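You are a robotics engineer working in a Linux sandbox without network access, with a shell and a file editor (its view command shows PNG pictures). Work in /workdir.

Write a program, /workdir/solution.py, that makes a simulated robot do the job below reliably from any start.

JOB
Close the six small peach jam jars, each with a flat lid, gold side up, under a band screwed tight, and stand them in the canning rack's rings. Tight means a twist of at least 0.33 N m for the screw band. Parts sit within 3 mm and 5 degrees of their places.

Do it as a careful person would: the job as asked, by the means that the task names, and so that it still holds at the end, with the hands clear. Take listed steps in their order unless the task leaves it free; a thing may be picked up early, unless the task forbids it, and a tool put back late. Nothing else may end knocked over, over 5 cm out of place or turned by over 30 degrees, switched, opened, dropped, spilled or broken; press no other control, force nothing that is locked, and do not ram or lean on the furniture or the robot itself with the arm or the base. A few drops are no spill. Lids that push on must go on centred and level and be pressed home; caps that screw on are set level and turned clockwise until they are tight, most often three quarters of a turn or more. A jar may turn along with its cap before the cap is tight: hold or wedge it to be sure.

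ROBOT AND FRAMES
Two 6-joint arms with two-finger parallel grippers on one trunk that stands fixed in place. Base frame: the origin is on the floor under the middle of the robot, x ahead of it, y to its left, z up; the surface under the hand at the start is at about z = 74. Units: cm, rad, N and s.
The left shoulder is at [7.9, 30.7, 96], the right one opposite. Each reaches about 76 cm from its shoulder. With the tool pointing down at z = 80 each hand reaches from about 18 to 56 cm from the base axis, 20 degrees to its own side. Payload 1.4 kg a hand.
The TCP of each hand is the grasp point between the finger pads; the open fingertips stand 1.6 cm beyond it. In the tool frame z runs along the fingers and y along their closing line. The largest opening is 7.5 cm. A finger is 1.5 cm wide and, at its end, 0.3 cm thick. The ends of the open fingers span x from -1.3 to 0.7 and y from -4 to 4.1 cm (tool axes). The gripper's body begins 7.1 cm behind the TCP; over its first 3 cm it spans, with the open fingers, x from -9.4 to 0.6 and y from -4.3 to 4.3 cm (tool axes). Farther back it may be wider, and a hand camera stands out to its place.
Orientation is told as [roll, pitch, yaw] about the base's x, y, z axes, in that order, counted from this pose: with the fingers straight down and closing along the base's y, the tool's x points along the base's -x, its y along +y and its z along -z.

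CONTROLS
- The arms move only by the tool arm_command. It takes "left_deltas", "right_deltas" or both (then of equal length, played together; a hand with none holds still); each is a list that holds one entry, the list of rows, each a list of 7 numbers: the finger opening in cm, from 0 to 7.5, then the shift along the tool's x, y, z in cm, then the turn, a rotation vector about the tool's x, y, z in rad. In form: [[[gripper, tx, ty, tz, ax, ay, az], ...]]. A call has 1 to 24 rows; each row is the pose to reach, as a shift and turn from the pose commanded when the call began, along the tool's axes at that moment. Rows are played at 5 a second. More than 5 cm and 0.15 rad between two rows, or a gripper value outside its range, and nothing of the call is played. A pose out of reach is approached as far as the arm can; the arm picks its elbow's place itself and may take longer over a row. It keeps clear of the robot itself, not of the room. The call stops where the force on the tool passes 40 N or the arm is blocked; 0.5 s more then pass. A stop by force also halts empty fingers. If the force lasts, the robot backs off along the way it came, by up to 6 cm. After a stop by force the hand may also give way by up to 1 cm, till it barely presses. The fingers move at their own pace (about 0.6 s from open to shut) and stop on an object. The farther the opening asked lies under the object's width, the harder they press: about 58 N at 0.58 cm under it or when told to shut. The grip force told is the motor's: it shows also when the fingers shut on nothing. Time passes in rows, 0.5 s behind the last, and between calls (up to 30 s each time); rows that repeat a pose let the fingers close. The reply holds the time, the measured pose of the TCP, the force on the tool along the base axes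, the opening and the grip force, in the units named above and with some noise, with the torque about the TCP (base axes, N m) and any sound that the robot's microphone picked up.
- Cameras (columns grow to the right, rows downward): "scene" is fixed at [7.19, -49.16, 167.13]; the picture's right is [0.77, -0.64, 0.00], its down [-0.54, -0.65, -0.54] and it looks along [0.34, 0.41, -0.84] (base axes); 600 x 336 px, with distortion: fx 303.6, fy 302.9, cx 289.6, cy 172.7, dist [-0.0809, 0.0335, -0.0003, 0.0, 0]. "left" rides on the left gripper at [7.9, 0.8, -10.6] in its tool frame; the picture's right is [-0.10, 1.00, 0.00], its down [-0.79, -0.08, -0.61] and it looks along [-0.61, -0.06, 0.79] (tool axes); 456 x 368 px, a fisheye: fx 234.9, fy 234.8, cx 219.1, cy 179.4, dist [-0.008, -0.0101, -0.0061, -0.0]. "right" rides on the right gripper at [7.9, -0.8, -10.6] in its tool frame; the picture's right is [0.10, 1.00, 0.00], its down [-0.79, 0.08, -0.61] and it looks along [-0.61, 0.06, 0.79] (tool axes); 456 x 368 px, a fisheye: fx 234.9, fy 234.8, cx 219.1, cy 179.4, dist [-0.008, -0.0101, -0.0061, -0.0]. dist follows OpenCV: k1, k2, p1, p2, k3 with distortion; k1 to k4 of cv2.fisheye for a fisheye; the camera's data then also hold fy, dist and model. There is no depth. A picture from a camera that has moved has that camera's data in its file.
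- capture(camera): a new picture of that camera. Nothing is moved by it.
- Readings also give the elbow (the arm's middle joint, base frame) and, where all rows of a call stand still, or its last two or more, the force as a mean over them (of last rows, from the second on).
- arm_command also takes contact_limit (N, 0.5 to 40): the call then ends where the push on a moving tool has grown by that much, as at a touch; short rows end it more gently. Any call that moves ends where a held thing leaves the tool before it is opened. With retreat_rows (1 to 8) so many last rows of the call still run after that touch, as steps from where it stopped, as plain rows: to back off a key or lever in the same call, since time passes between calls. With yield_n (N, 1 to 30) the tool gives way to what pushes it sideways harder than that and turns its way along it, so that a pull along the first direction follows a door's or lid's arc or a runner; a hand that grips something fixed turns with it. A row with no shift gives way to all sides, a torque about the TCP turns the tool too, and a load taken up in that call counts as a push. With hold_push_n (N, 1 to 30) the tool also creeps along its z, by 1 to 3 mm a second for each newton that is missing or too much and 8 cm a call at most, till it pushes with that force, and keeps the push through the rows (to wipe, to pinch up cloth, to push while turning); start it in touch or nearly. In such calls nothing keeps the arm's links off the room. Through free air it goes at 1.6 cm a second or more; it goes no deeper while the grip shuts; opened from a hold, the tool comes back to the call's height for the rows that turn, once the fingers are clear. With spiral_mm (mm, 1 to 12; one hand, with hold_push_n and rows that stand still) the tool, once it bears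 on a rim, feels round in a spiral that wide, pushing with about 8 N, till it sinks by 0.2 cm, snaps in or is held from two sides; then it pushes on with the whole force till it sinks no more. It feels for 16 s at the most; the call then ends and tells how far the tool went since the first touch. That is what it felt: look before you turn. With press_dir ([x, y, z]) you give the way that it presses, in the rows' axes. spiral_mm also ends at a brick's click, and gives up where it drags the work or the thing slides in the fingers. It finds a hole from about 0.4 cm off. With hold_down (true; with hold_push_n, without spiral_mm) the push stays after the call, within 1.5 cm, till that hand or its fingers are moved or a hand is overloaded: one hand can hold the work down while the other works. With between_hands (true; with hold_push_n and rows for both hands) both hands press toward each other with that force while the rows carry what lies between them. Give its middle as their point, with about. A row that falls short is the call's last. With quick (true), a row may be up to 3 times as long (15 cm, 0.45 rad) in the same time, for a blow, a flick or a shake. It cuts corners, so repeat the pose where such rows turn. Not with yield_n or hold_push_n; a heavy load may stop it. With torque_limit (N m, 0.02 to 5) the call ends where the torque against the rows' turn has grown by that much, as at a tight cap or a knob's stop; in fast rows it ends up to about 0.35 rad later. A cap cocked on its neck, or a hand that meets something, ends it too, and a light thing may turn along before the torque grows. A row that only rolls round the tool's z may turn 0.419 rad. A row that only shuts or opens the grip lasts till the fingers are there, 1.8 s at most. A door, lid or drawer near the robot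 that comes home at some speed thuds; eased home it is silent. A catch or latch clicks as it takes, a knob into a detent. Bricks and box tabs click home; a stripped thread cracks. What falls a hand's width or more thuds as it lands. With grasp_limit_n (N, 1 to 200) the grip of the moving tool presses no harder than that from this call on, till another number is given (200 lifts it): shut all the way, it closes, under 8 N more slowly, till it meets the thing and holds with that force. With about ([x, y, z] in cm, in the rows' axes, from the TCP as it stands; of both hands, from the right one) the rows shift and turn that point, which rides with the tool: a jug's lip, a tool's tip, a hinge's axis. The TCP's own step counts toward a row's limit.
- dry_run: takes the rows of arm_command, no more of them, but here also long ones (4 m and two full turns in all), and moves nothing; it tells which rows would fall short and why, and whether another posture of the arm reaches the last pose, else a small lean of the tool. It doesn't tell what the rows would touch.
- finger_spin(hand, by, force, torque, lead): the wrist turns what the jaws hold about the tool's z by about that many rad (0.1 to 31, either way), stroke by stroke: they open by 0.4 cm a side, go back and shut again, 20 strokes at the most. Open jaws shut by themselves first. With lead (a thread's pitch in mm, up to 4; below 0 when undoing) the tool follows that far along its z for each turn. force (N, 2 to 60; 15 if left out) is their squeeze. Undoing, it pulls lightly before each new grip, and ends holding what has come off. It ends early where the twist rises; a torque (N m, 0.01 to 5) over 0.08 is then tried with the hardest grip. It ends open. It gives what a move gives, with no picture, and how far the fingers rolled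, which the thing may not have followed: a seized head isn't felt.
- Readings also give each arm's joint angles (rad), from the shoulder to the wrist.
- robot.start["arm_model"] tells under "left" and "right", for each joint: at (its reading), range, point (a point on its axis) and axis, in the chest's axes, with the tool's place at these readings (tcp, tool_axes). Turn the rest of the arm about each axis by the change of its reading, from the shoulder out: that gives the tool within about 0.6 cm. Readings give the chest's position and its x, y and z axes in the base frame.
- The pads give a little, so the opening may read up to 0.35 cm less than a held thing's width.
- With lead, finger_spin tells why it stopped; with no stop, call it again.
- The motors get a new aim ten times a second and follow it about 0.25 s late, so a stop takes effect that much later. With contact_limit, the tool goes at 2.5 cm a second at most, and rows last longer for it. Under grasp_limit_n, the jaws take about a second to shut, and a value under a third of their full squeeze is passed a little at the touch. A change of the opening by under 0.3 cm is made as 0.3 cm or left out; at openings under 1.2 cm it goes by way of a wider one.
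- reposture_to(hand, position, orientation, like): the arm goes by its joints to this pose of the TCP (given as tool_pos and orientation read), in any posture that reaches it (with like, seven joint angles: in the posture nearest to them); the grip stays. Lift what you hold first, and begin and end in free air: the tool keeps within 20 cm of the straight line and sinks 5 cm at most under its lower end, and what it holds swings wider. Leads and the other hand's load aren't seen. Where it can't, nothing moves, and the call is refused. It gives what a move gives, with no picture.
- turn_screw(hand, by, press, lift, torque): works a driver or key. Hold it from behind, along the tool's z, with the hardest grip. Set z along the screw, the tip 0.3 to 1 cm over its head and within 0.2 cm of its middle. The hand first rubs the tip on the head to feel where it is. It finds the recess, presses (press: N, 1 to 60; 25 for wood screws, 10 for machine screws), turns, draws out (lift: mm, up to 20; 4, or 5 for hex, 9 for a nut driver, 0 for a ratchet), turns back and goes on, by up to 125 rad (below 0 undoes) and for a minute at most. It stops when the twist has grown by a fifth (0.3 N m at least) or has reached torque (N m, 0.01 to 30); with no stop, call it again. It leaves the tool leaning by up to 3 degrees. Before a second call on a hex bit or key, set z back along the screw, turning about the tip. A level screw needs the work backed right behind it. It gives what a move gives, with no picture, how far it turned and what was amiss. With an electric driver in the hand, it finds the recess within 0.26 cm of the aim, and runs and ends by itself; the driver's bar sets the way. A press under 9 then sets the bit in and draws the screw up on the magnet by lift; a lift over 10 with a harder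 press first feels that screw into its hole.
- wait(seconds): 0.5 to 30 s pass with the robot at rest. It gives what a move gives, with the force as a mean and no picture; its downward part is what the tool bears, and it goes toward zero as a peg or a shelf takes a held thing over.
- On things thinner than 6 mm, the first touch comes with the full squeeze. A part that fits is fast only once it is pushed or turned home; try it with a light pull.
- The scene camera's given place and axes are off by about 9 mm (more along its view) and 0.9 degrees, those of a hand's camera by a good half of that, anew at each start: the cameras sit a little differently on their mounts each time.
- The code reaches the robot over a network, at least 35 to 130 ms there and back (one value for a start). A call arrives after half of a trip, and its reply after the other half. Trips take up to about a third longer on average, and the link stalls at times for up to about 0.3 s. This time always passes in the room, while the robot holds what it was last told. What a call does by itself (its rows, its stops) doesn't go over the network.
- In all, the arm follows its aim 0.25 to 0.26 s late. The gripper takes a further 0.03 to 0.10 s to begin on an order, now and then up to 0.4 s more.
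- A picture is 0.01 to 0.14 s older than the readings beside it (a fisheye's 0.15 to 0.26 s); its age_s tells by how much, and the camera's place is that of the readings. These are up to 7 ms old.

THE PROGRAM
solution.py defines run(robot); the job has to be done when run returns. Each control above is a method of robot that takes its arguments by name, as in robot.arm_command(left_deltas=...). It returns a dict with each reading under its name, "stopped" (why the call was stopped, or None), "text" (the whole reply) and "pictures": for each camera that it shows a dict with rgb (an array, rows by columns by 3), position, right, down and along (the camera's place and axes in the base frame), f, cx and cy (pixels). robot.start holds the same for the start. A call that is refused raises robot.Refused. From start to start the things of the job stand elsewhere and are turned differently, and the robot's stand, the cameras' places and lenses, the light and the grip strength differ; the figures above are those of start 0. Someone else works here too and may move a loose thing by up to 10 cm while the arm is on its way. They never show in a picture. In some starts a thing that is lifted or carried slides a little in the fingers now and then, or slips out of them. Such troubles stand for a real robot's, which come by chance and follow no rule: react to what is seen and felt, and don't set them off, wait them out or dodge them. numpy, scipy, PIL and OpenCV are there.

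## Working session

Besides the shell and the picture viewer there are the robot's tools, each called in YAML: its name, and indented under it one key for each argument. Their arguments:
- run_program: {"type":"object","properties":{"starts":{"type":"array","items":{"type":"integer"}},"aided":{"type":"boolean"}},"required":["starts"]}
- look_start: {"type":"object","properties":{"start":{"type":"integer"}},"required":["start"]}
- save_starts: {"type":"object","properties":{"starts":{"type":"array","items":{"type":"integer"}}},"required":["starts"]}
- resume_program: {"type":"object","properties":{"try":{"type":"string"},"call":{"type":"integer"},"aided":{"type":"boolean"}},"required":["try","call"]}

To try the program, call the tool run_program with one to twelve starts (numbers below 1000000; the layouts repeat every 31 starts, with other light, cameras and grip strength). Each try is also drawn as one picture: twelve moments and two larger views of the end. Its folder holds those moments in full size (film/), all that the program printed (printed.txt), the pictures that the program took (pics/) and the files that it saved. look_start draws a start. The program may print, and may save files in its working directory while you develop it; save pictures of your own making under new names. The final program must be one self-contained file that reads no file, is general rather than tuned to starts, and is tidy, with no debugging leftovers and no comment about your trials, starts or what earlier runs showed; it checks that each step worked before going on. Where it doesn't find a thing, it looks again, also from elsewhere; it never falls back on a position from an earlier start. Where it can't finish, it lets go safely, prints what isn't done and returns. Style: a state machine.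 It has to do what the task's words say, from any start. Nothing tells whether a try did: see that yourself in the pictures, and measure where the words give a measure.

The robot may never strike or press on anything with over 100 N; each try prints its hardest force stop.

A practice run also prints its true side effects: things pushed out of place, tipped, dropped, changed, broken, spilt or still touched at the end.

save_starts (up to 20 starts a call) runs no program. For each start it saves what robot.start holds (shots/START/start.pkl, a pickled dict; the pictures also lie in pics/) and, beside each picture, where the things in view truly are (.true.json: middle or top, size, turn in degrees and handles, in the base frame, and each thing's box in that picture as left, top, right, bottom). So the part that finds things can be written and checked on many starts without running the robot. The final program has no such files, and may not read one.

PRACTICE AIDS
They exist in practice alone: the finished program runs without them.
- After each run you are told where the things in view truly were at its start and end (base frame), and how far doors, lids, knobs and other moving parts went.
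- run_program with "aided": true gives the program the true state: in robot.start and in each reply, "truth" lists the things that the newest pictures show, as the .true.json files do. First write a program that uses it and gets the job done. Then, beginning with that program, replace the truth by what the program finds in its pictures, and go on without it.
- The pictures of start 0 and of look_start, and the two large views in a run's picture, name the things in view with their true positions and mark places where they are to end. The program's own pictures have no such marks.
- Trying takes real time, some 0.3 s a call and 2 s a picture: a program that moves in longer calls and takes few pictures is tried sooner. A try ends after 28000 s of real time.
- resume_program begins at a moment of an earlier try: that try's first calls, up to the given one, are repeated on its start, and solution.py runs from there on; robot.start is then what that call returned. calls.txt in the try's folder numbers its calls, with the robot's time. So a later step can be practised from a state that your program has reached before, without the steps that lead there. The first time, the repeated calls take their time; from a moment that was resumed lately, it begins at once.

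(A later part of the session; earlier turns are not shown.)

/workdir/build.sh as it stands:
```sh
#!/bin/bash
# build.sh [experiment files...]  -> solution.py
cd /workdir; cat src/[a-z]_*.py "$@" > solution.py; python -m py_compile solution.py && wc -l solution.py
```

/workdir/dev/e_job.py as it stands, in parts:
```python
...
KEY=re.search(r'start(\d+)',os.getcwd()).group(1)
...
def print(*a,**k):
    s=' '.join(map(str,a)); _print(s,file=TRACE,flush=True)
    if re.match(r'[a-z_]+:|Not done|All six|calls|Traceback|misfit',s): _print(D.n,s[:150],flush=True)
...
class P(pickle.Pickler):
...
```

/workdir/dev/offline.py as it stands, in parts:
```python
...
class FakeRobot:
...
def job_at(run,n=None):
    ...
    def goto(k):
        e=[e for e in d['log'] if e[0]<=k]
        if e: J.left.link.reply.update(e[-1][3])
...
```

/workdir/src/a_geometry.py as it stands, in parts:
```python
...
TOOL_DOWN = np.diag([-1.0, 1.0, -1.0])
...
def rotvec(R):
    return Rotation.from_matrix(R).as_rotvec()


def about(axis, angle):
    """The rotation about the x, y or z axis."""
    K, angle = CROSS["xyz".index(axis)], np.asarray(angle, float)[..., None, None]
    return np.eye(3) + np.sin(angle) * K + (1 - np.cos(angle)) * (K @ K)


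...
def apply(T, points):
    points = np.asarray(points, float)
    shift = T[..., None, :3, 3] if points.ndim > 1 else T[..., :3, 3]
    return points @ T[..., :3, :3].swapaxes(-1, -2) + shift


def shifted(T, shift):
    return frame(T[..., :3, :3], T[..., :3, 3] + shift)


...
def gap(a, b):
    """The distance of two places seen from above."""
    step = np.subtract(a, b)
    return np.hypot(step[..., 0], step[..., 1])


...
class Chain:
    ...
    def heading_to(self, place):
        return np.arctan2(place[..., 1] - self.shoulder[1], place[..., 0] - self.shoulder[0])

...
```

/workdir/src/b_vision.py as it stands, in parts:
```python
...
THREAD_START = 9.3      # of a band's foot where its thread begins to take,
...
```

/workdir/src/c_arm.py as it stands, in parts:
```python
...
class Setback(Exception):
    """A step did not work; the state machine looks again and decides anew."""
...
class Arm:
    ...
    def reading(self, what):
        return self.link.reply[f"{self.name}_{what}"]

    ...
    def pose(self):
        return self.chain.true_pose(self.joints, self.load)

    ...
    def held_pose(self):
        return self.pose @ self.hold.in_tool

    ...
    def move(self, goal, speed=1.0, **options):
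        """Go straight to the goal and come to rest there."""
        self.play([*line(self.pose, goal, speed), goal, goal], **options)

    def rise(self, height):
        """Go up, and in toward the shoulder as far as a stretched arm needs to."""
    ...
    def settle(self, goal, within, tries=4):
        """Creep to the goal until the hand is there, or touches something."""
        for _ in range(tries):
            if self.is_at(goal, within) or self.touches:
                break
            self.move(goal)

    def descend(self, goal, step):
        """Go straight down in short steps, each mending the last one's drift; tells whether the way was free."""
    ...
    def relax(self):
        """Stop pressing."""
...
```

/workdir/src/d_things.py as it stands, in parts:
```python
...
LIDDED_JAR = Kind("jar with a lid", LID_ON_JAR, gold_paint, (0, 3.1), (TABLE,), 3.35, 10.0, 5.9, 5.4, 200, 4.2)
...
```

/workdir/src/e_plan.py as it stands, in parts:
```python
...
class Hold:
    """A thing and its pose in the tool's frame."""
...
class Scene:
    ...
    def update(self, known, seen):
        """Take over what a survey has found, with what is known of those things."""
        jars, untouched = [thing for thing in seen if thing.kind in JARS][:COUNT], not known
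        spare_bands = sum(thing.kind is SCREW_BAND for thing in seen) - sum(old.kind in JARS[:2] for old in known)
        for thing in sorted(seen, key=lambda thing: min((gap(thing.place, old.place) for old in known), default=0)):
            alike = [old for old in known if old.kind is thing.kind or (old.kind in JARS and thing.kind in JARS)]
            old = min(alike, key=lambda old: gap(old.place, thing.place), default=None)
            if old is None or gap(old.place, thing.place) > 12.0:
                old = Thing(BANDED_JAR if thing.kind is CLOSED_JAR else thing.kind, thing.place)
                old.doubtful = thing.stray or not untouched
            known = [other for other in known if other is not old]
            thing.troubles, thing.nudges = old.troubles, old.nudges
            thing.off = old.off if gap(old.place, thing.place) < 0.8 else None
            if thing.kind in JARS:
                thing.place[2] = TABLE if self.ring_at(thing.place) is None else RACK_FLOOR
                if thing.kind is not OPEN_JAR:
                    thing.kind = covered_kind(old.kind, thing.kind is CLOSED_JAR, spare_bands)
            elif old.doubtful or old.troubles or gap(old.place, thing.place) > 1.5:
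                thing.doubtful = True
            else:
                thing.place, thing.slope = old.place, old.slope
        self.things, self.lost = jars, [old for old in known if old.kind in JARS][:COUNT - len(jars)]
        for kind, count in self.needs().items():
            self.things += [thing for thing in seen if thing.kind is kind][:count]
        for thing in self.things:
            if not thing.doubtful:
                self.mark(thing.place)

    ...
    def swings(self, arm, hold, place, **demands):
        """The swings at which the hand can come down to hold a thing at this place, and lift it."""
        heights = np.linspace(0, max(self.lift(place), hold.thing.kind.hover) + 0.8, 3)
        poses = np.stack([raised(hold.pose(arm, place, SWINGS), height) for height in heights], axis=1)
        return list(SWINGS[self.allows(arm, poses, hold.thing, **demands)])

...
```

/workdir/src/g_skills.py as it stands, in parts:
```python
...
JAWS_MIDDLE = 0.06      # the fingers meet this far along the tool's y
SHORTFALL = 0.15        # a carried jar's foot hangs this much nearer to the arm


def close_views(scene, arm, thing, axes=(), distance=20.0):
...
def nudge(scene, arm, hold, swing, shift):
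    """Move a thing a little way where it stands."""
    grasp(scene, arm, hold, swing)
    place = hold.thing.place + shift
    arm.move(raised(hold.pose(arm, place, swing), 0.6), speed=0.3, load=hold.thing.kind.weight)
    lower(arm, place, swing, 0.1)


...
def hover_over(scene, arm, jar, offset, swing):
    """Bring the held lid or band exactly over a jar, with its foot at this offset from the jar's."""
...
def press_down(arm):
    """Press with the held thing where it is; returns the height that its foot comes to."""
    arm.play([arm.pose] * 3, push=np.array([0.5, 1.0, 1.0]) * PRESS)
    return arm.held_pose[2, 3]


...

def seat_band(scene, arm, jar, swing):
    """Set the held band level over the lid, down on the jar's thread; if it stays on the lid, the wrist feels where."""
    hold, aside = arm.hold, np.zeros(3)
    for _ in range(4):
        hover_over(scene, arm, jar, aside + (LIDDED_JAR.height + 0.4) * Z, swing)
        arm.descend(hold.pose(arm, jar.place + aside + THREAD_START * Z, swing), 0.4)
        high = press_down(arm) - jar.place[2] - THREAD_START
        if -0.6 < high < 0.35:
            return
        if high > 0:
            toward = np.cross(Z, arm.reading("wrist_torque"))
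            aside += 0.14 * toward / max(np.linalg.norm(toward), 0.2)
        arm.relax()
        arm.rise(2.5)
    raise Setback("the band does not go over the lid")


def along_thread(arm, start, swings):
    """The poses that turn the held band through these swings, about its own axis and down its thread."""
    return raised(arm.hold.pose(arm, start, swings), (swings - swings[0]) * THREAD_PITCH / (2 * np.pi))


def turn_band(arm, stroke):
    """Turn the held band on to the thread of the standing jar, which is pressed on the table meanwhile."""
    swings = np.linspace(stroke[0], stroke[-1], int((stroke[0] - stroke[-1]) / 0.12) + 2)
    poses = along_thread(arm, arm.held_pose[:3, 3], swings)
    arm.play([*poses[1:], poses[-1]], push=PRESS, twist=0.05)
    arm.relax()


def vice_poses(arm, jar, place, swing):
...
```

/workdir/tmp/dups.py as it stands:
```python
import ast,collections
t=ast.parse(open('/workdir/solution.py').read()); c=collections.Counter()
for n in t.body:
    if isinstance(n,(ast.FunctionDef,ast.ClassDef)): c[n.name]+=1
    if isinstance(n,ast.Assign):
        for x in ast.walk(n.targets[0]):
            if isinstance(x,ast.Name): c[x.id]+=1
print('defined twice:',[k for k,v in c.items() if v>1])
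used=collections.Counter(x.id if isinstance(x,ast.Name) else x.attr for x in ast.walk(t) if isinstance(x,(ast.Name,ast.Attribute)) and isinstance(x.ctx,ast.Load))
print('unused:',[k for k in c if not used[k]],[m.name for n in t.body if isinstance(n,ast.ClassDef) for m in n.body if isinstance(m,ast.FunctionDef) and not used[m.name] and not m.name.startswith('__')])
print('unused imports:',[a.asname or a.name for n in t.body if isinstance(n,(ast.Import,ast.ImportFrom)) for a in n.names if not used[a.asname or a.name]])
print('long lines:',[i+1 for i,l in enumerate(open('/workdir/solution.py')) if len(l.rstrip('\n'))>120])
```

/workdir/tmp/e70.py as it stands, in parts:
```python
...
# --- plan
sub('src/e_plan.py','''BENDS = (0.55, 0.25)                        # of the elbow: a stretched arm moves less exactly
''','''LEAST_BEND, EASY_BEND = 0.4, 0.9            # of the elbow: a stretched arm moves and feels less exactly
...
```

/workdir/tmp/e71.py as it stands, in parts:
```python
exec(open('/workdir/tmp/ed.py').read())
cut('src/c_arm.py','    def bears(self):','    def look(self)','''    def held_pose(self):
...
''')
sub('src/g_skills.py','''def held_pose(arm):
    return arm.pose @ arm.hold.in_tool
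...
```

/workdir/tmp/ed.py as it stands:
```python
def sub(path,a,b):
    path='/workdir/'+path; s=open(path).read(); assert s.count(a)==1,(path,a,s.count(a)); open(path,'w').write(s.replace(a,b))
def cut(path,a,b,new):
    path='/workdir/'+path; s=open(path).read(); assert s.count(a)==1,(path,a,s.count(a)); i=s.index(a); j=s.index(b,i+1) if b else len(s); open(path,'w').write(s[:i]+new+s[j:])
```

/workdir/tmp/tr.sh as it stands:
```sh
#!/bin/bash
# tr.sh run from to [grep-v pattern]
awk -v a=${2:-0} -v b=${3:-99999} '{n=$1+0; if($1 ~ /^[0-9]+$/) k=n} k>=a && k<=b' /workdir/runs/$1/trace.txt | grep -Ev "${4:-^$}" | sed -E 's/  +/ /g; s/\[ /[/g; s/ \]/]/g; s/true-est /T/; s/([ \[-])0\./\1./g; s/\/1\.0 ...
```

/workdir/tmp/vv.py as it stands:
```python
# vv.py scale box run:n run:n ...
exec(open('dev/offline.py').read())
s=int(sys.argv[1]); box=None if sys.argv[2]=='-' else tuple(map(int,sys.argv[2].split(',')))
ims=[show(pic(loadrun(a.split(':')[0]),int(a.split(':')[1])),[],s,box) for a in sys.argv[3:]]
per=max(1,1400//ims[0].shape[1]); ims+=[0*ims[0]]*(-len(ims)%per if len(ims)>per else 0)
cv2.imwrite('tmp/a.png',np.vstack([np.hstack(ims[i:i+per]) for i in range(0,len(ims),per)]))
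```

```bash
cd /workdir && cat > tmp/seats4.py <<'E'
exec(open('dev/offline.py').read())
for s in sys.argv[1:]:
    run,n0,n1=s.split(':'); J=job_at(run,int(n0)); a=J.right; P=[]
    print(s)
    for n in range(int(n0),int(n1)+1):
        J.goto(n); p=apply(a.pose,[-0.3,0,1.95]); P.append(p); h=about('z',a.chain.heading_to(P[0])); e=[e for e in J.d['log'] if e[0]==n]
        rows=np.array(e[0][2]['right_deltas'][0]) if e else None
        print('  ',n,(p-P[0])@h,'F',np.array(a.reading('contact_force'))@h,'M',np.array(a.reading('wrist_torque'))@h,'tilt',np.degrees(rotvec(a.pose[:3,:3]@TOOL_DOWN@about('z',-np.arctan2(*(a.pose[:3,:3]@TOOL_DOWN)[1::-1,0])))@h)[:2], '' if rows is None else f"{len(rows)} {(a.pose[:3,:3]@rows[-1,1:4])@h}")
E
python tmp/seats4.py 055_start71:1082:1090 055_start63:365:372 052_start76:388:395 052_start12:159:166
```

```text
055_start71:1082:1090
   1082 [0. 0. 0.] F [-0.53  0.45 -0.9 ] M [ 0.01  0.03 -0.03] tilt [-0.17  0.51] 6 [ 0.1  -0.16 -1.37]
   1083 [ 0.29  0.05 -0.18] F [0.85 0.07 0.6 ] M [-0.    0.06 -0.04] tilt [ 0.02 -0.38] 4 [-0.04  0.08 -0.31]
   1084 [ 0.25  0.06 -0.23] F [0.82 0.35 5.5 ] M [0.05 0.2  0.  ] tilt [-0.11 -0.72] 4 [-0.32  0.03 -0.46]
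   1085 [ 0.26  0.08 -0.33] F [-1.14  0.05 10.1 ] M [0.11 0.37 0.  ] tilt [-0.05 -1.18] 6 [-0.29  0.01 -0.74]
   1086 [-0.06  0.24 -0.46] F [ 0.97  1.14 16.2 ] M [ 0.15  0.57 -0.06] tilt [ 0.23 -0.43] 3 [-2.09  0.2  -1.49]
   1087 [ 0.29  0.08 -0.35] F [-0.38  0.32  7.7 ] M [ 0.04  0.28 -0.03] tilt [-0.36 -0.62] 2 [1.66 0.01 1.51]
   1088 [ 0.28  0.13 -0.33] F [ 0.39 -0.47  4.4 ] M [ 0.06  0.16 -0.01] tilt [-0.36 -0.62] 4 [0.04 0.   0.5 ]
   1089 [-0.69  0.02  0.93] F [ 0.6  -0.38 -0.8 ] M [-0.05 -0.01 -0.01] tilt [-0.47  2.04] 7 [0.33 0.02 2.48]
   1090 [0.2  0.19 2.2 ] F [ 0.91 -0.78 -0.3 ] M [-0.01  0.01  0.01] tilt [ 0.24 -0.73] 6 [0.93 0.12 1.31]
055_start63:365:372
   365 [0. 0. 0.] F [-0.49 -1.01 -0.2 ] M [-0.02 -0.    0.01] tilt [-0.23  0.16] 4 [0.16 0.06 0.13]
   366 [ 0.22  0.04 -0.15] F [0.97 0.14 0.3 ] M [ 0.    0.   -0.04] tilt [ 0.1  -0.21] 4 [ 0.03 -0.02 -0.34]
   367 [ 0.34  0.02 -0.29] F [-0.4   1.15  5.5 ] M [-0.03  0.16 -0.05] tilt [ 0.12 -0.44] 4 [-0.19 -0.05 -0.54]
   368 [ 0.34  0.   -0.33] F [-0.    0.73  8.1 ] M [-0.03  0.35 -0.03] tilt [-0.07 -0.94] 6 [-0.3  -0.03 -0.75]
   369 [ 0.19 -0.   -0.54] F [ 0.85  0.8  15.3 ] M [-0.02  0.53 -0.03] tilt [-0.16 -0.85] 3 [-1.69  0.19 -1.4 ]
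   370 [ 0.32  0.01 -0.44] F [0.82 1.43 8.9 ] M [ 0.02  0.4  -0.04] tilt [-0.46 -1.21] 2 [ 1.43 -0.16  1.3 ]
   371 [ 0.32 -0.   -0.41] F [0.75 0.1  6.1 ] M [-0.    0.25 -0.04] tilt [-0.46 -1.2 ] 4 [0.01 0.02 0.5 ]
   372 [ 0.05 -0.12 -0.53] F [-0.5  -0.69  0.  ] M [-0.02 -0.    0.01] tilt [-0.68 -0.43] 4 [0.02 0.02 0.5 ]
052_start76:388:395
   388 [0. 0. 0.] F [0.01 0.81 0.2 ] M [0.02 0.01 0.02] tilt [ 0.1  -0.13] 6 [-0.17 -0.26 -1.7 ]
   389 [-0.05  0.02 -0.43] F [0.75 0.3  0.3 ] M [-0.02 -0.01  0.01] tilt [-0.03  0.25] 4 [-0.05 -0.02 -0.39]
   390 [ 0.   -0.01 -0.45] F [ 0.37 -0.25  2.9 ] M [-0.05  0.09 -0.03] tilt [ 0.05 -0.02] 4 [-0.01 -0.05 -0.35]
   391 [ 0.02 -0.16 -0.5 ] F [0.4  1.14 5.9 ] M [-0.1   0.14  0.  ] tilt [-0.5  -0.19] 6 [-0.06 -0.01 -0.72]
   392 [-0.2   0.01 -1.79] F [0.46 0.83 8.7 ] M [ 0.01  0.15 -0.04] tilt [0.05 0.39] 3 [-1.83  0.36 -2.33]
   393 [-0.12 -0.07 -1.72] F [0.35 0.19 5.8 ] M [-0.03  0.26 -0.01] tilt [-0.16  0.09] 2 [ 1.46 -0.14  1.18]
   394 [-0.13 -0.08 -1.7 ] F [0.47 0.6  2.2 ] M [-0.09  0.1   0.  ] tilt [-0.05  0.12] 4 [ 0.02 -0.01  0.5 ]
   395 [-0.45  0.03 -0.49] F [ 0.31  0.06 -0.9 ] M [-0.03 -0.05 -0.04] tilt [0.42 1.52] 7 [ 0.14 -0.08  2.5 ]
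052_start12:159:166
   159 [0. 0. 0.] F [ 0.51 -0.49 -0.1 ] M [ 0.02 -0.02  0.02] tilt [ 0.07 -0.14] 4 [0.14 0.14 0.15]
   160 [ 0.17 -0.   -0.07] F [-0.18 -0.9   0.8 ] M [0.01 0.01 0.  ] tilt [ 0.06 -0.44] 4 [-0.04 -0.02 -0.35]
   161 [ 0.05  0.01 -0.51] F [-0.18  0.24  2.6 ] M [0.04 0.17 0.  ] tilt [ 0.12 -0.24] 6 [-0.21 -0.01 -0.64]
   162 [ 0.05 -0.   -0.54] F [0.97 0.88 7.4 ] M [ 0.01  0.28 -0.03] tilt [ 0.05 -0.39] 4 [-0.09 -0.02 -0.54]
   163 [-0.1   0.07 -0.7 ] F [ 1.17  0.78 12.4 ] M [-0.03  0.4  -0.02] tilt [ 0.04 -0.02] 3 [-1.72  0.33 -1.76]
   164 [ 0.04 -0.07 -0.61] F [-0.42  0.05  4.9 ] M [-0.03  0.2  -0.02] tilt [-0.26 -0.38] 2 [ 1.45 -0.21  1.74]
   165 [-0.43 -0.14  0.58] F [ 0.27  0.46 -0.8 ] M [ 0.   -0.04  0.01] tilt [-0.49  1.36] 7 [ 0.13 -0.    2.5 ]
   166 [ 0.04 -0.05  1.96] F [ 0.45 -0.41 -0.2 ] M [-0.02 -0.02 -0.02] tilt [-0.29 -0.27] 6 [0.41 0.03 1.34]
```

```bash
cd /workdir && python tmp/seats4.py 055_start71:1129:1143 | cut -c1-150; python tmp/vv.py 2 - 055_start71:1140
```

```text
055_start71:1129:1143
   1129 [0. 0. 0.] F [-2.24  0.61 11.2 ] M [ 0.12 -0.15 -0.01] tilt [ 2.53 -0.33] 3 [-2.02  0.17 -1.37]
   1130 [-0.09 -2.35 -0.11] F [ 1.46 -3.36 13.1 ] M [-0.41  0.14  0.06] tilt [-9.34 -0.74] 24 [-0.26 -0.51 -0.42]
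   1131 [-0.3   0.19 -0.8 ] F [-0.11 -0.43  8.4 ] M [-0.16  0.04  0.04] tilt [-2.41  2.3 ] 9 [-0.16  0.04 -0.05]
   1132 [-0.2   0.16 -0.74] F [ 0.3  -0.26  4.  ] M [-0.12  0.05 -0.04] tilt [-2.43  1.89] 2 [1.43 0.14 0.98]
   1133 [0.4  0.17 1.88] F [-0.09  1.13 -1.8 ] M [-0.01 -0.03  0.  ] tilt [-1.23  0.49] 7 [ 1.02 -0.17  3.37]
   1134 [ -1.18 -11.24  -6.76] F [ 0.75 -1.43 -0.3 ] M [ 0.02  0.05 -0.04] tilt [-0.55 -0.77] 22 [10.05 -6.46 -9.3 ]
   1135 [ -1.07 -11.09  -7.43] F [ 0.65 -0.16  0.9 ] M [ 0.07 -0.01 -0.01] tilt [-0.55 -1.42] 6 [-0.43  0.37 -0.73]
   1136 [ -1.13 -10.98  -7.76] F [-0.28 -2.93  3.1 ] M [ 0.2  -0.13 -0.02] tilt [-0.09 -0.84] 6 [-0.54  0.22 -0.79]
   1137 [ -1.01 -10.99  -7.95] F [ 0.9  -3.41 10.8 ] M [ 0.43 -0.22  0.03] tilt [ 0.26 -1.22] 7 [-0.51  0.14 -1.2 ]
   1138 [ -1.11 -10.97  -7.8 ] F [ 1.32 -1.53  2.4 ] M [ 0.25 -0.04 -0.06] tilt [ 0.39 -0.96] 6 [ 0.12 -0.06  1.49]
   1139 [ -2.05 -10.54  -7.09] F [ 0.23 -1.12 -1.2 ] M [ 0.03  0.02 -0.08] tilt [0.99 1.42] 6 [ 0.25 -0.08  1.33]
   1140 [ -2.05 -10.54  -7.09] F [ 0.23 -1.12 -1.2 ] M [ 0.03  0.02 -0.08] tilt [0.99 1.42] 
   1141 [ -1.88 -10.58  -7.06] F [ 1.47 -0.74 -0.5 ] M [ 0.05  0.01 -0.06] tilt [0.84 1.03] 2 [0. 0. 0.]
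   1142 [ -1.94 -10.56  -7.05] F [ 1.63 -0.87  0.8 ] M [ 0.06  0.   -0.09] tilt [0.91 1.12] 4 [-0.  0. -0.]
   1143 [ -2.14 -10.47  -5.17] F [ 1.2 -0.9  0. ] M [ 0.01  0.02 -0.05] tilt [1.06 1.51] 7 [ 0.17 -0.08  1.99]
```

View /workdir/tmp/a.png

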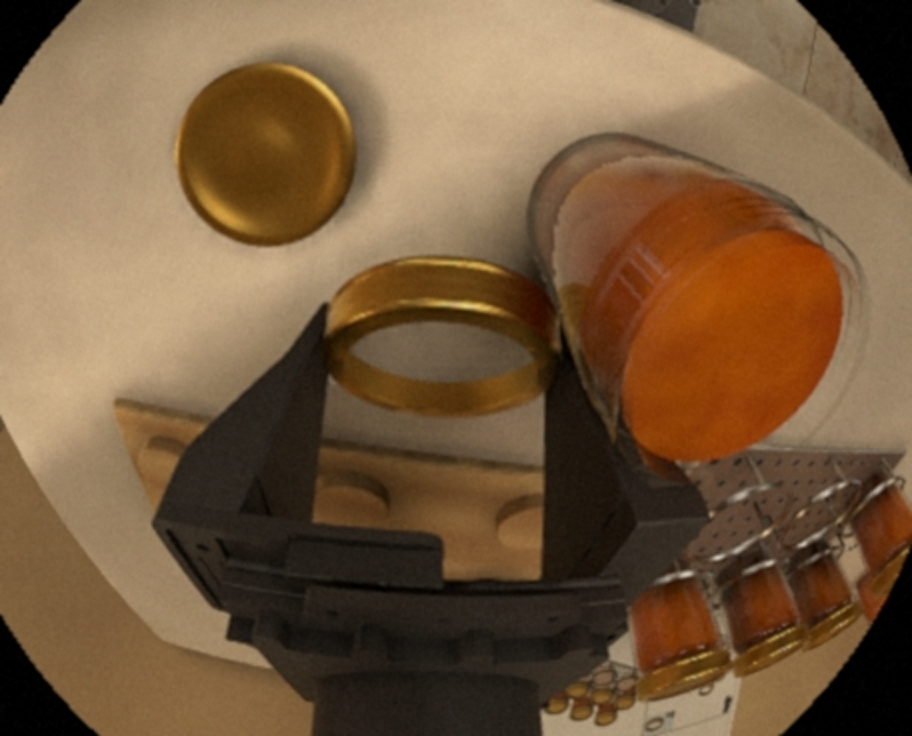

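```bash
cd /workdir && python - <<'E'
exec(open('tmp/ed.py').read())
cut('src/g_skills.py','def seat_band(','def along_thread(','''def seat_band(scene, arm, jar, swing):
    """Set the held band level over the lid, down on the jar's thread.

    If it stays on the lid, the wrist feels on which side. If it has shifted the lid, it draws it back over the neck."""
    hold, sway = arm.hold, SWAY * about("z", arm.chain.heading_to(jar.place))[:, 0]
    aside, neck = -sway, None
    for _ in range(4):
        hover_over(scene, arm, jar, aside + (LIDDED_JAR.height + 0.4) * Z, swing)
        neck = jar.place if neck is None else neck
        arm.descend(hold.pose(arm, jar.place + aside + THREAD_START * Z, swing), 0.4)
        high = press_down(arm) - jar.place[2] - THREAD_START
        if high > 0.2 and gap(jar.place, neck) > 0.3:
            arm.relax()
            jar.place = np.r_[neck[:2], jar.place[2]]
            arm.settle(hold.pose(arm, np.r_[neck[:2], arm.held_pose[2, 3]], swing), [0.1, 0.1, 0.5])
            high = press_down(arm) - jar.place[2] - THREAD_START
        if -0.6 < high < 0.35:
            return
        if high > 0:
            toward = np.cross(Z, arm.reading("wrist_torque"))
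            aside += 0.14 * toward / max(np.linalg.norm(toward), 0.2)
        else:
            neck = None
        arm.relax()
        arm.move(shifted(arm.pose, 1.2 * Z + 5 * sway))
        arm.rise(1.5)
    raise Setback("the band does not go over the lid")


''')
sub('src/g_skills.py','''SHORTFALL = 0.15        # a carried jar's foot hangs this much nearer to the arm
''','''SHORTFALL = 0.15        # a carried jar's foot hangs this much nearer to the arm
SWAY = 0.09             # a sinking hand strays this far outward, since the wrist lags; a rising one further inward
''')
sub('src/e_plan.py','''old.troubles or gap(old.place, thing.place) > 1.5:''','''old.troubles or np.any(np.abs(old.place - thing.place) > [1.2, 1.2, 2.5]):''')
E
./build.sh && python tmp/dups.py; cat dev/s_drop.py | head -50; ls dev
```

```text
2479 solution.py
defined twice: []
unused: [] []
unused imports: []
long lines: []
def script(J):
    sc=J.scene; V=CFG.get('v',{}); rng=np.random.default_rng(int(KEY)+1000*V.get('seed',0))
    def carry_on(state):
        while state is not None and (state.__name__ in('recover','survey','decide','examine') or (state.__name__=='shift' and J.move.hold.thing.slope is not None)) and J.setbacks<6:
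            try: state=state()
            except Setback as e:
                print('x:',state.__name__,e); J.setbacks+=1
                for t in J.involved: t.troubles+=1
                J.involved=[]; state=J.recover
    while any(t.doubtful for t in sc.things): J.move=[t for t in sc.things if t.doubtful][0]; J.examine()
    def drop(thing,targets):
        for target in targets:
            m=next(sc.moves(J.planner.nearer_first(thing.place),thing,[target]),None)
            if m: break
        else: print('x: no drop'); return
        J.begin(m.arm); take(sc,m.arm,m.hold,m.pick); go(sc,m.arm,sc.lifted(m.arm,m.hold,m.place,m.drop)); print('x: drop',thing.kind.name,m.arm.held_pose[:3,3])
        let_go(m.arm,2.0); thing.place=np.r_[m.place[:2],thing.place[2]]; thing.troubles+=1
    def around(c,lo,hi,z):
        for _ in range(30):
            a=rng.uniform(0,2*np.pi); r=rng.uniform(lo,hi); p=np.array([c[0]+r*np.cos(a),c[1]+r*np.sin(a),rng.uniform(*z)])
            if p[0]>sc.front+4 and min(gap(p,j.place) for j in sc.of(*JARS))>9 and abs(p[1]-sc.rack[1,3])<50: yield p
    lids=sorted(sc.of(FLAT_LID),key=lambda t:J.right.chain.distance_to(t.place))
    for k in rng.permutation(5)[:V.get('lids',2)]: drop(lids[k],around(lids[k].place.copy(),2.5,8,(76,82)))
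    bands=sorted(sc.of(SCREW_BAND),key=lambda t:J.right.chain.distance_to(t.place))
    for k in range(V.get('bands',1)):
        c=bands[k+2].place if (k+int(KEY))%2 else min(sc.posts,key=lambda p:gap(p,bands[k].place))
        drop(bands[k],around(c.copy(),3.5,6.5,(76,82)))
    carry_on(J.recover)
    for lid in [t for t in sc.of(FLAT_LID) if t.stray]:
        posts=[p for p in sc.posts if all(gap(p,o.place)>7.5 for o in sc.things if o is not lid)]
        J.move=next(sc.moves(J.planner.nearer_first(lid.place),lid,posts),None); print('x: flat stray',lid.place,lid.slope is not None,J.move is not None)
        if J.move:
            try: J.shift()
            except Setback as e: print('x:',e); J.clear_hands()
    print('x: end',[(t.kind.name,t.place,t.slope is not None) for t in sc.things if t.stray or t.slope is not None],len(sc.of(FLAT_LID)),len(sc.of(SCREW_BAND)))
    for t in sc.things: t.troubles=0
    J.survey(); print('x: after',sc.complete,[(t.kind.name,t.place) for t in sc.things if t.doubtful])
    return None
cfg.json
e_band.py
e_body.py
e_cal.py
e_close.py
e_dry.py
e_fric.py
e_hand.py
e_job.py
e_lid.py
e_one.py
e_over.py
e_screw.py
geo.py
holes.py
offline.py
s_drop.py
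s_erect.py
s_far.py
s_slip.py
tips.py
x.py
xarm.py
```

```bash
cd /workdir && cat > dev/s_shift.py <<'E'
def script(J):
    G=globals(); rng=np.random.default_rng(int(KEY)); S={'n':0,'blind':False}
    cl=G['centre_lid']; loc=G['locate']
    def centre_lid(scene,arm,lid,jar):
        cl(scene,arm,lid,jar); S['n']+=1
        if S['n']%2==0 and S['n']<7:
            a=rng.uniform(0,2*np.pi); shift=rng.uniform(0.55,0.9)*np.array([np.cos(a),np.sin(a),0]); hold=Hold(lid,0.0)
            along=a-arm.chain.heading_to(lid.place); sw=scene.swings(arm,hold,lid.place)
            if sw:
                nudge(scene,arm,hold,min(sw,key=lambda s:abs(np.sin(s-along))+0.05*abs(s)),shift); loc(scene,arm,lid)
                print('x: lid shifted',lid.place-jar.place); S['blind']=True
    def locate(scene,arm,thing,axes=(),distance=20.0):
        if S['blind'] and thing.kind is LIDDED_JAR and arm.hold is not None:
            S['blind']=False; p=thing.place.copy(); pic=loc(scene,arm,thing,axes,distance); thing.place=p; return pic
        return loc(scene,arm,thing,axes,distance)
    G['centre_lid']=centre_lid; G['locate']=locate
    return J.decide
E
echo '{"cache":false,"extra":true,"max_calls":1900,"max_setbacks":6,"script":"s_shift.py"}' > dev/cfg.json; ./build.sh dev/e_job.py; tar czf bak/$(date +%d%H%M).tgz src dev tmp/*.py
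```

```text
2617 solution.py
```

run_program:
  starts: [77,71,63,67,74,81]
  aided: true

```text
start 77: the program ran to its end; ended at 2612 s after 1472 calls; force stops 0; side effects: none; picture: runs/056_start77/film.png
truly, at the start (base frame, cm): canning rack middle [49.8, 19.8, 75.6], turned -94.0 degrees; small peach jam jar middle [57.7, 56.9, 78.9], turned -162.0 degrees; flat jam lid middle [48.1, -5.6, 76.0], turned -174.0 degrees; small peach jam jar middle [66.1, 67.9, 78.9], turned 38.0 degrees; flat jam lid middle [49.1, -15.5, 76.0], turned -174.0 degrees; small peach jam jar middle [31.0, 12.6, 78.9], turned 126.0 degrees; flat jam lid middle [50.2, -25.5, 76.0], turned -174.0 degrees; small peach jam jar middle [59.6, 44.1, 78.9], turned -22.0 degrees; flat jam lid middle [58.0, -4.5, 76.0], turned -174.0 degrees; small peach jam jar middle [46.8, 70.5, 78.9], turned -176.0 degrees; flat jam lid middle [59.1, -14.5, 76.0], turned -174.0 degrees; small peach jam jar middle [39.1, 46.3, 78.9], turned 41.0 degrees; flat jam lid middle [60.2, -24.4, 76.0], turned -174.0 degrees; screw band middle [32.6, -0.3, 74.8], turned -48.0 degrees; screw band middle [30.4, 29.8, 74.8], turned 28.0 degrees; screw band middle [37.1, -13.5, 74.8], turned 178.0 degrees
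truly, at the end (base frame, cm): canning rack middle [49.8, 19.8, 75.6], turned -94.0 degrees; small peach jam jar middle [45.6, 29.9, 79.4], turned 74.0 degrees; flat jam lid middle [53.9, 9.7, 84.3], turned 117.0 degrees; small peach jam jar middle [44.5, 10.4, 79.4], turned -133.0 degrees; flat jam lid middle [54.5, 19.6, 84.3], turned -150.0 degrees; small peach jam jar middle [55.1, 29.2, 79.4], turned 50.0 degrees; flat jam lid middle [55.2, 29.2, 84.3], turned 164.0 degrees; small peach jam jar middle [54.0, 9.7, 79.4], turned -168.0 degrees; flat jam lid middle [44.5, 10.3, 84.3], turned 137.0 degrees; small peach jam jar middle [45.0, 20.2, 79.4], turned 30.0 degrees; flat jam lid middle [45.0, 20.1, 84.3], turned 165.0 degrees; small peach jam jar middle [54.5, 19.6, 79.4], turned -29.0 degrees; flat jam lid middle [45.5, 29.9, 84.3], turned -165.0 degrees; screw band middle [54.0, 9.7, 83.9], turned -30.0 degrees; screw band middle [45.6, 29.9, 83.9], turned 50.0 degrees; screw band middle [54.5, 19.6, 83.9], turned -133.0 degrees
42 misfit [(9, 0.65), (9, 1.15)]
416 x: lid shifted [ 0.24 -0.85  9.65]
612 put_band: the band has moved
843 x: lid shifted [0.23 0.6  9.71]
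1280 x: lid shifted [-0.34  0.66  9.61]
1472 All six jars are closed tight and stand in the rack.
1472 calls 1472 setbacks 1 cpu 45

start 71: the program ran to its end; ended at 2713 s after 1507 calls; force stops 0; side effects: none; picture: runs/056_start71/film.png
truly, at the start (base frame, cm): canning rack middle [50.4, 9.1, 75.6], turned -91.0 degrees; small peach jam jar middle [46.2, 53.7, 78.9], turned 160.0 degrees; flat jam lid middle [47.3, -13.7, 76.0], turned 178.0 degrees; small peach jam jar middle [43.6, 42.7, 78.9], turned -171.0 degrees; flat jam lid middle [47.0, -23.7, 76.0], turned 178.0 degrees; small peach jam jar middle [48.2, 32.6, 78.9], turned 177.0 degrees; flat jam lid middle [46.6, -33.6, 76.0], turned 178.0 degrees; small peach jam jar middle [70.9, 57.5, 78.9], turned 153.0 degrees; flat jam lid middle [57.3, -14.0, 76.0], turned 178.0 degrees; small peach jam jar middle [57.1, 44.9, 78.9], turned -96.0 degrees; flat jam lid middle [56.9, -24.0, 76.0], turned 178.0 degrees; small peach jam jar middle [33.3, 13.0, 78.9], turned -115.0 degrees; flat jam lid middle [56.6, -34.0, 76.0], turned 178.0 degrees; screw band middle [28.0, -14.3, 74.8], turned -142.0 degrees; screw band middle [33.3, 27.9, 74.8], turned 178.0 degrees; screw band middle [33.0, 0.6, 74.8], turned -133.0 degrees
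truly, at the end (base frame, cm): canning rack middle [50.4, 9.1, 75.6], turned -91.0 degrees; flat jam lid middle [55.0, -0.5, 84.3], turned 74.0 degrees; small peach jam jar middle [55.1, -0.5, 79.4], turned -27.0 degrees; flat jam lid middle [55.2, 9.1, 84.3], turned 121.0 degrees; small peach jam jar middle [55.4, 18.7, 79.4], turned 170.0 degrees; screw band middle [55.1, -0.5, 83.9], turned -163.0 degrees; screw band middle [55.2, 9.1, 83.9], turned -126.0 degrees; screw band middle [55.4, 18.7, 83.9], turned -133.0 degrees
42 misfit [(9, 0.86), (9, 1.13)]
348 x: lid shifted [0.   0.75 9.61]
352 put_band: the band has moved
794 x: lid shifted [ 0.22 -0.94  9.67]
1302 x: lid shifted [0.28 0.53 9.74]
1507 All six jars are closed tight and stand in the rack.
1507 calls 1507 setbacks 1 cpu 48

start 63: the program ran to its end; ended at 3369 s after 1900 calls; force stops 0; side effects: none; picture: runs/056_start63/film.png
truly, at the start (base frame, cm): canning rack middle [55.3, 13.9, 75.6], turned -92.0 degrees; small peach jam jar middle [48.9, 67.7, 78.9], turned -177.0 degrees; flat jam lid middle [49.9, -12.9, 76.0], turned -157.0 degrees; small peach jam jar middle [56.4, 49.6, 78.9], turned 75.0 degrees; flat jam lid middle [53.9, -22.1, 76.0], turned -157.0 degrees; small peach jam jar middle [35.6, 18.1, 78.9], turned -60.0 degrees; flat jam lid middle [57.8, -31.3, 76.0], turned -157.0 degrees; small peach jam jar middle [63.6, 64.4, 78.9], turned 80.0 degrees; flat jam lid middle [59.1, -8.9, 76.0], turned -157.0 degrees; small peach jam jar middle [62.0, 37.5, 78.9], turned -158.0 degrees; flat jam lid middle [63.1, -18.1, 76.0], turned -157.0 degrees; small peach jam jar middle [52.2, 37.4, 78.9], turned -3.0 degrees; flat jam lid middle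 [67.0, -27.3, 76.0], turned -157.0 degrees; screw band middle [35.5, -8.3, 74.8], turned 175.0 degrees; screw band middle [35.9, 33.7, 74.8], turned -51.0 degrees; screw band middle [38.0, 2.0, 74.8], turned 16.0 degrees
truly, at the end (base frame, cm): canning rack middle [55.1, 13.7, 75.6], turned -92.0 degrees; flat jam lid middle [60.2, 23.1, 84.3], turned 148.0 degrees; small peach jam jar middle [50.6, 23.5, 79.4], turned -54.0 degrees; flat jam lid middle [53.7, 2.2, 81.9], turned 169.0 degrees; small peach jam jar middle [60.2, 23.2, 79.4], turned -122.0 degrees; flat jam lid middle [60.0, 13.7, 84.3], turned 174.0 degrees; small peach jam jar middle [35.0, -14.4, 78.9], turned -39.0 degrees; flat jam lid middle [50.5, 23.5, 84.3], turned 160.0 degrees; small peach jam jar middle [60.1, 13.7, 79.4], turned 74.0 degrees; flat jam lid middle [50.2, 13.9, 84.3], turned 150.0 degrees; small peach jam jar middle [54.7, 6.6, 80.1], turned -125.0 degrees; flat jam lid middle [35.0, -14.4, 83.8], turned -131.0 degrees; screw band middle [53.8, 2.5, 81.8], turned -170.0 degrees; screw band middle [50.6, 23.5, 83.9], turned -55.0 degrees; screw band middle [60.1, 13.7, 83.9], turned 43.0 degrees; screw band middle [50.2, 13.8, 83.9], turned -33.0 degrees
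42 misfit [(9, 0.69), (9, 0.96)]
384 x: lid shifted [-0.83 -0.46  9.66]
664 centre_in_ring: something is in the way of the closed jar, or it has slid in the fingers
666 recover: stopped in row 8 (left hand): the held thing left the tool; the commanded pose is now the measured one
714 check_in_ring: the closed jar is not where it was
761 check_in_ring: the closed jar is not where it was
850 check_in_ring: the closed jar is not where it was
1447 x: lid shifted [0.43 0.59 9.81]
1900 calls 1900 setbacks 5 cpu 70

start 67: the program ran to its end; ended at 2846 s after 1673 calls; force stops 0; side effects: none; picture: runs/056_start67/film.png
truly, at the start (base frame, cm): canning rack middle [48.6, 8.7, 75.6], turned -89.0 degrees; small peach jam jar middle [51.3, 44.0, 78.9], turned 32.0 degrees; flat jam lid middle [44.2, -16.8, 76.0], turned 176.0 degrees; small peach jam jar middle [30.8, 16.5, 78.9], turned -146.0 degrees; flat jam lid middle [43.5, -26.8, 76.0], turned 176.0 degrees; small peach jam jar middle [63.6, 18.4, 78.9], turned -176.0 degrees; flat jam lid middle [42.7, -36.8, 76.0], turned 176.0 degrees; small peach jam jar middle [65.2, 59.5, 78.9], turned 154.0 degrees; flat jam lid middle [54.2, -17.6, 76.0], turned 176.0 degrees; small peach jam jar middle [63.3, 33.3, 78.9], turned 124.0 degrees; flat jam lid middle [53.5, -27.5, 76.0], turned 176.0 degrees; small peach jam jar middle [48.8, 30.9, 78.9], turned -163.0 degrees; flat jam lid middle [52.7, -37.5, 76.0], turned 176.0 degrees; screw band middle [30.5, -8.2, 74.8], turned 151.0 degrees; screw band middle [32.0, 28.4, 74.8], turned -8.0 degrees; screw band middle [30.5, -22.0, 74.8], turned 100.0 degrees
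truly, at the end (base frame, cm): canning rack middle [48.6, 8.7, 75.6], turned -89.0 degrees; small peach jam jar middle [43.7, 8.6, 79.4], turned -117.0 degrees; small peach jam jar middle [53.4, 18.4, 79.4], turned 124.0 degrees; flat jam lid middle [53.5, -1.0, 84.3], turned 87.0 degrees; small peach jam jar middle [44.0, -1.2, 79.4], turned -38.0 degrees; small peach jam jar middle [43.7, 18.3, 79.4], turned -1.0 degrees; flat jam lid middle [43.6, 18.3, 84.3], turned 159.0 degrees; screw band middle [43.7, 18.3, 83.9], turned -12.0 degrees; screw band middle [53.5, -1.1, 83.9], turned 108.0 degrees; screw band middle [43.7, 8.6, 83.9], turned 68.0 degrees; lid board middle [48.5, -27.2, 74.9], turned -94.0 degrees
42 misfit [(9, 0.8), (9, 0.82)]
300 x: lid shifted [-0.43  0.38  9.63]
920 x: lid shifted [-0.63 -0.19  9.54]
1096 shift: the open jar has moved
1398 x: lid shifted [-0.5  -0.48  9.63]
1673 All six jars are closed tight and stand in the rack.
1673 calls 1673 setbacks 1 cpu 44

start 74: the program ran to its end; ended at 2466 s after 1364 calls; force stops 0; side effects: none; picture: runs/056_start74/film.png
truly, at the start (base frame, cm): canning rack middle [48.3, -0.9, 75.6], turned -89.0 degrees; small peach jam jar middle [66.5, 47.6, 78.9], turned -141.0 degrees; flat jam lid middle [48.8, -26.5, 76.0], turned -171.0 degrees; small peach jam jar middle [28.1, 20.6, 78.9], turned -124.0 degrees; flat jam lid middle [50.4, -36.3, 76.0], turned -171.0 degrees; small peach jam jar middle [63.5, 2.7, 78.9], turned -105.0 degrees; flat jam lid middle [52.0, -46.2, 76.0], turned -171.0 degrees; small peach jam jar middle [54.6, 42.7, 78.9], turned -172.0 degrees; flat jam lid middle [58.7, -24.9, 76.0], turned -171.0 degrees; small peach jam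 jar middle [41.9, 31.2, 78.9], turned -93.0 degrees; flat jam lid middle [60.3, -34.7, 76.0], turned -171.0 degrees; small peach jam jar middle [42.0, 42.1, 78.9], turned 74.0 degrees; flat jam lid middle [61.9, -44.6, 76.0], turned -171.0 degrees; screw band middle [29.9, -14.7, 74.8], turned 69.0 degrees; screw band middle [29.7, 31.4, 74.8], turned -107.0 degrees; screw band middle [34.6, -32.4, 74.8], turned -157.0 degrees
truly, at the end (base frame, cm): canning rack middle [48.3, -0.9, 75.6], turned -89.0 degrees; small peach jam jar middle [43.7, -10.6, 79.4], turned 16.0 degrees; flat jam lid middle [53.0, 8.9, 84.3], turned 163.0 degrees; small peach jam jar middle [52.9, 8.9, 79.4], turned 131.0 degrees; flat jam lid middle [53.1, -0.7, 84.3], turned 160.0 degrees; small peach jam jar middle [53.1, -0.7, 79.4], turned 110.0 degrees; flat jam lid middle [53.2, -10.5, 84.3], turned 118.0 degrees; small peach jam jar middle [43.5, -1.1, 79.4], turned 10.0 degrees; flat jam lid middle [43.4, 8.7, 84.3], turned 163.0 degrees; small peach jam jar middle [53.3, -10.5, 79.4], turned 71.0 degrees; flat jam lid middle [43.6, -1.1, 84.3], turned 137.0 degrees; small peach jam jar middle [43.4, 8.7, 79.4], turned -73.0 degrees; flat jam lid middle [43.7, -10.5, 84.3], turned 136.0 degrees; screw band middle [52.9, 8.9, 83.9], turned 138.0 degrees; screw band middle [43.5, -1.1, 83.9], turned -170.0 degrees; screw band middle [53.1, -0.7, 83.9], turned -84.0 degrees
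41 misfit [(9, 0.7), (9, 0.82)]
308 x: lid shifted [ 0.64 -0.36  9.68]
756 x: lid shifted [-0.31 -0.79  9.7 ]
1178 x: lid shifted [-0.76 -0.32  9.64]
1364 All six jars are closed tight and stand in the rack.
1364 calls 1364 setbacks 0 cpu 33

start 81: the program ran to its end; ended at 2320 s after 1293 calls; force stops 0; side effects: none; picture: runs/056_start81/film.png
truly, at the start (base frame, cm): canning rack middle [44.1, -2.1, 75.6], turned 179.0 degrees; small peach jam jar middle [50.7, 34.9, 78.9], turned 179.0 degrees; flat jam lid middle [55.5, -25.9, 76.0], turned -180.0 degrees; small peach jam jar middle [67.5, 27.9, 78.9], turned 145.0 degrees; flat jam lid middle [55.6, -35.9, 76.0], turned -180.0 degrees; small peach jam jar middle [47.3, 14.2, 78.9], turned -160.0 degrees; flat jam lid middle [55.6, -45.9, 76.0], turned -180.0 degrees; small peach jam jar middle [77.9, 36.0, 78.9], turned 86.0 degrees; flat jam lid middle [65.5, -25.9, 76.0], turned -180.0 degrees; small peach jam jar middle [56.7, 46.8, 78.9], turned 103.0 degrees; flat jam lid middle [65.6, -35.9, 76.0], turned -180.0 degrees; small peach jam jar middle [32.9, 29.5, 78.9], turned 11.0 degrees; flat jam lid middle [65.6, -45.9, 76.0], turned -180.0 degrees; screw band middle [36.8, -19.4, 74.8], turned -7.0 degrees; screw band middle [34.1, 16.5, 74.8], turned 24.0 degrees; screw band middle [35.8, -38.5, 74.8], turned 171.0 degrees
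truly, at the end (base frame, cm): canning rack middle [44.0, -2.1, 75.6], turned 179.0 degrees; small peach jam jar middle [44.1, 2.8, 79.4], turned 31.0 degrees; flat jam lid middle [53.7, 2.5, 84.3], turned 78.0 degrees; small peach jam jar middle [44.0, -7.0, 79.4], turned -4.0 degrees; flat jam lid middle [53.6, -7.0, 84.3], turned 107.0 degrees; small peach jam jar middle [53.7, 2.5, 79.4], turned 58.0 degrees; flat jam lid middle [44.1, 2.8, 84.3], turned 135.0 degrees; small peach jam jar middle [34.3, -6.6, 79.4], turned -25.0 degrees; flat jam lid middle [44.0, -7.0, 84.3], turned 103.0 degrees; small peach jam jar middle [34.5, 2.9, 79.4], turned -51.0 degrees; flat jam lid middle [34.4, 2.9, 84.3], turned 132.0 degrees; small peach jam jar middle [53.5, -7.0, 79.4], turned -161.0 degrees; flat jam lid middle [34.3, -6.7, 84.3], turned 154.0 degrees; screw band middle [53.5, -7.0, 83.9], turned 0.0 degrees; screw band middle [44.0, -7.0, 83.9], turned -19.0 degrees; screw band middle [53.7, 2.5, 83.9], turned -174.0 degrees
41 misfit [(9, 0.71), (9, 0.71)]
341 x: lid shifted [-0.52  0.23  9.57]
668 x: lid shifted [ 0.61 -0.34  9.67]
1101 x: lid shifted [-0.66  0.33  9.52]
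1293 All six jars are closed tight and stand in the rack.
1293 calls 1293 setbacks 0 cpu 39
```

```bash
cd /workdir; tmp/tr.sh 056_start63 590 900 | cut -c1-150 | head -90
```

```text
 601 release [60.05 14.46 74.48] ring[.04 .16 -.07] F[-2.8 1.4 .5] M[.05 -.04 -.01] w7.14
603 CHECK_IN_RING 
 605 locate BAND_ON_JAR d[-.16 -.29 -.1] s0.70 T[-.07 .19 .05]
 605 measure_ BAND_ON_JAR d[-.09 .01 -.] s0.67 T[.02 .18 -.05]
 605 rack_shift [-. -.2 .]
 605 OFF [-.22 .08 -.] T[-.2 .06 -.05]
605 CENTRE_IN_RING 
 607 locate BAND_ON_JAR d[.01 -.03 -.07] s0.69 T[-.08 .23 .02]
 610 last_loo BAND_ON_JAR d[.01 .26 .07] s0.77 T[-.09 -.04 -.05]
 615 grasp [59.92 14.45 74.55] F[.4 -.3 .3] M[.06 . -.01] w7.14
 640 release [60.09 14.4 74.52] ring[.07 .09 -.03] F[-.7 -.3 -1.] M[-.14 .08 .01] w7.14
642 CHECK_IN_RING 
 644 locate BAND_ON_JAR d[-.06 -.13 -.08] s0.65 T[-.02 .21 .03]
 644 measure_ BAND_ON_JAR d[-.08 .03 -.] s0.58 T[.07 .18 -.05]
 644 rack_shift [-.02 -.23 .]
 644 OFF [-.04 .22 -.] T[. .17 -.05]
644 CENTRE_IN_RING 
 646 locate BAND_ON_JAR d[.07 .11 -.07] s0.83 T[-.09 .09 .02]
 649 last_loo BAND_ON_JAR d[.14 .02 -.03] s0.76 T[-.23 .08 .05]
 654 grasp [60.25 14.4 74.45] F[-.1 -.2 .6] M[.01 -.01 .04] w7.14
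 661 TOUCH lower [-.99 .02 -.82] F[-.2 1. 2.3] M[-.02 -.11 -.02] w7.1
centre_in_ring: something is in the way of the closed jar, or it has slid in the fingers
664 RECOVER 
 [666] stopped: stopped in row 8 (left hand): the held thing left the tool; the commanded pose is now the measured one
recover: stopped in row 8 (left hand): the held thing left the tool; the commanded pose is now the measured one
666 RECOVER 
 667 release [52.98 11.53 81.01] F[-3. .5 -.5] M[.03 -.05 .01] w0.0
670 SURVEY 
 {'open jar': 4, 'closed jar': 2, 'lid': 4, 'band': 4} doubtful 0 ledge 16.4
708 CHECK_IN_RING 
 710 locate BAND_ON_JAR d[.35 1.29 -.05] s0.31 T[3.37 1.19 -.2] t63
 712 locate BAND_ON_JAR d[-.22 1.7 .01] s0.35 T[3.93 .78 -.26] t63
 714 locate BAND_ON_JAR d[-.34 .77 -.01] s0.49 T[4.06 1.71 -.24] t63
check_in_ring: the closed jar is not where it was
714 RECOVER 
717 SURVEY 
 {'open jar': 4, 'closed jar': 2, 'lid': 4, 'band': 4} doubtful 0 ledge 16.4
755 CHECK_IN_RING 
 757 locate BAND_ON_JAR d[.09 1.34 .01] s0.28 T[3.49 1.11 -.26] t63
 759 locate BAND_ON_JAR d[-.31 1.71 .] s0.26 T[3.9 .73 -.25] t63
 761 locate BAND_ON_JAR d[-.35 .75 -.05] s0.45 T[3.93 1.7 -.2] t63
check_in_ring: the closed jar is not where it was
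761 RECOVER 
764 SURVEY 
 {'open jar': 4, 'closed jar': 2, 'lid': 4, 'band': 4} doubtful 0 ledge 16.4
844 CHECK_IN_RING 
 846 locate BAND_ON_JAR d[.22 1.32 .01] s0.20 T[4.16 1.45 -.26] t63
 848 locate BAND_ON_JAR d[-.33 .61 .02] s0.34 T[4.71 2.15 -.27] t63
 850 locate BAND_ON_JAR d[.22 1.02 .02] s0.50 T[4.16 1.74 -.27] t63
check_in_ring: the closed jar is not where it was
850 RECOVER 
853 SURVEY 
 {'open jar': 4, 'closed jar': 2, 'lid': 4, 'band': 4} ('fallen', array([54.99, 7.52, 74.]), array([-.5 , -.87, .])) doubtful 0 ledge 16.4
```

```bash
cd /workdir && python - <<'E'
import re,glob
for f in sorted(glob.glob('runs/056_*/trace.txt')):
    L=open(f).read().split('\n'); sh=None; o=[]
    for i,l in enumerate(L):
        if 'x: lid shifted' in l: sh=l[15:]
        if ' PUT_BAND' in l:
            j=next((k for k in range(i+1,len(L)) if re.match(r'\d+ [A-Z_]+',L[k])),len(L)); B=L[i:j]
            pr=[b.split()[2][:5] for b in B if 'press_down' in b]
            if pr: o.append(('S:' if sh else '')+'>'.join(pr)); sh=None
    print(f.split('/')[1],' | '.join(o))
E
```

```text
056_start63 83.49 | S:84.12>83.81>83.31 | 83.33 | S:83.96>83.94>83.99>83.19 | 83.18
056_start67 83.26 | S:82.92 | 83.11 | S:84.11>83.10 | 83.19 | S:84.12>83.23
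056_start71 83.16 | S:84.00>83.64 | 83.17 | S:84.02>83.58 | 83.32 | S:84.08>83.67>83.25
056_start74 83.23 | S:84.02>83.77>83.58 | 82.99 | S:84.07>83.64>83.26 | 83.22 | S:84.05>83.56>83.29
056_start77 83.23 | S:84.12>83.65>83.43 | 83.12 | S:84.04>83.89>83.42 | 83.20 | S:84.03>83.19
056_start81 83.16 | S:84.23>83.74>83.24 | 83.23 | S:84.00>83.64>83.42 | 83.31 | S:83.88>83.71>83.29
```

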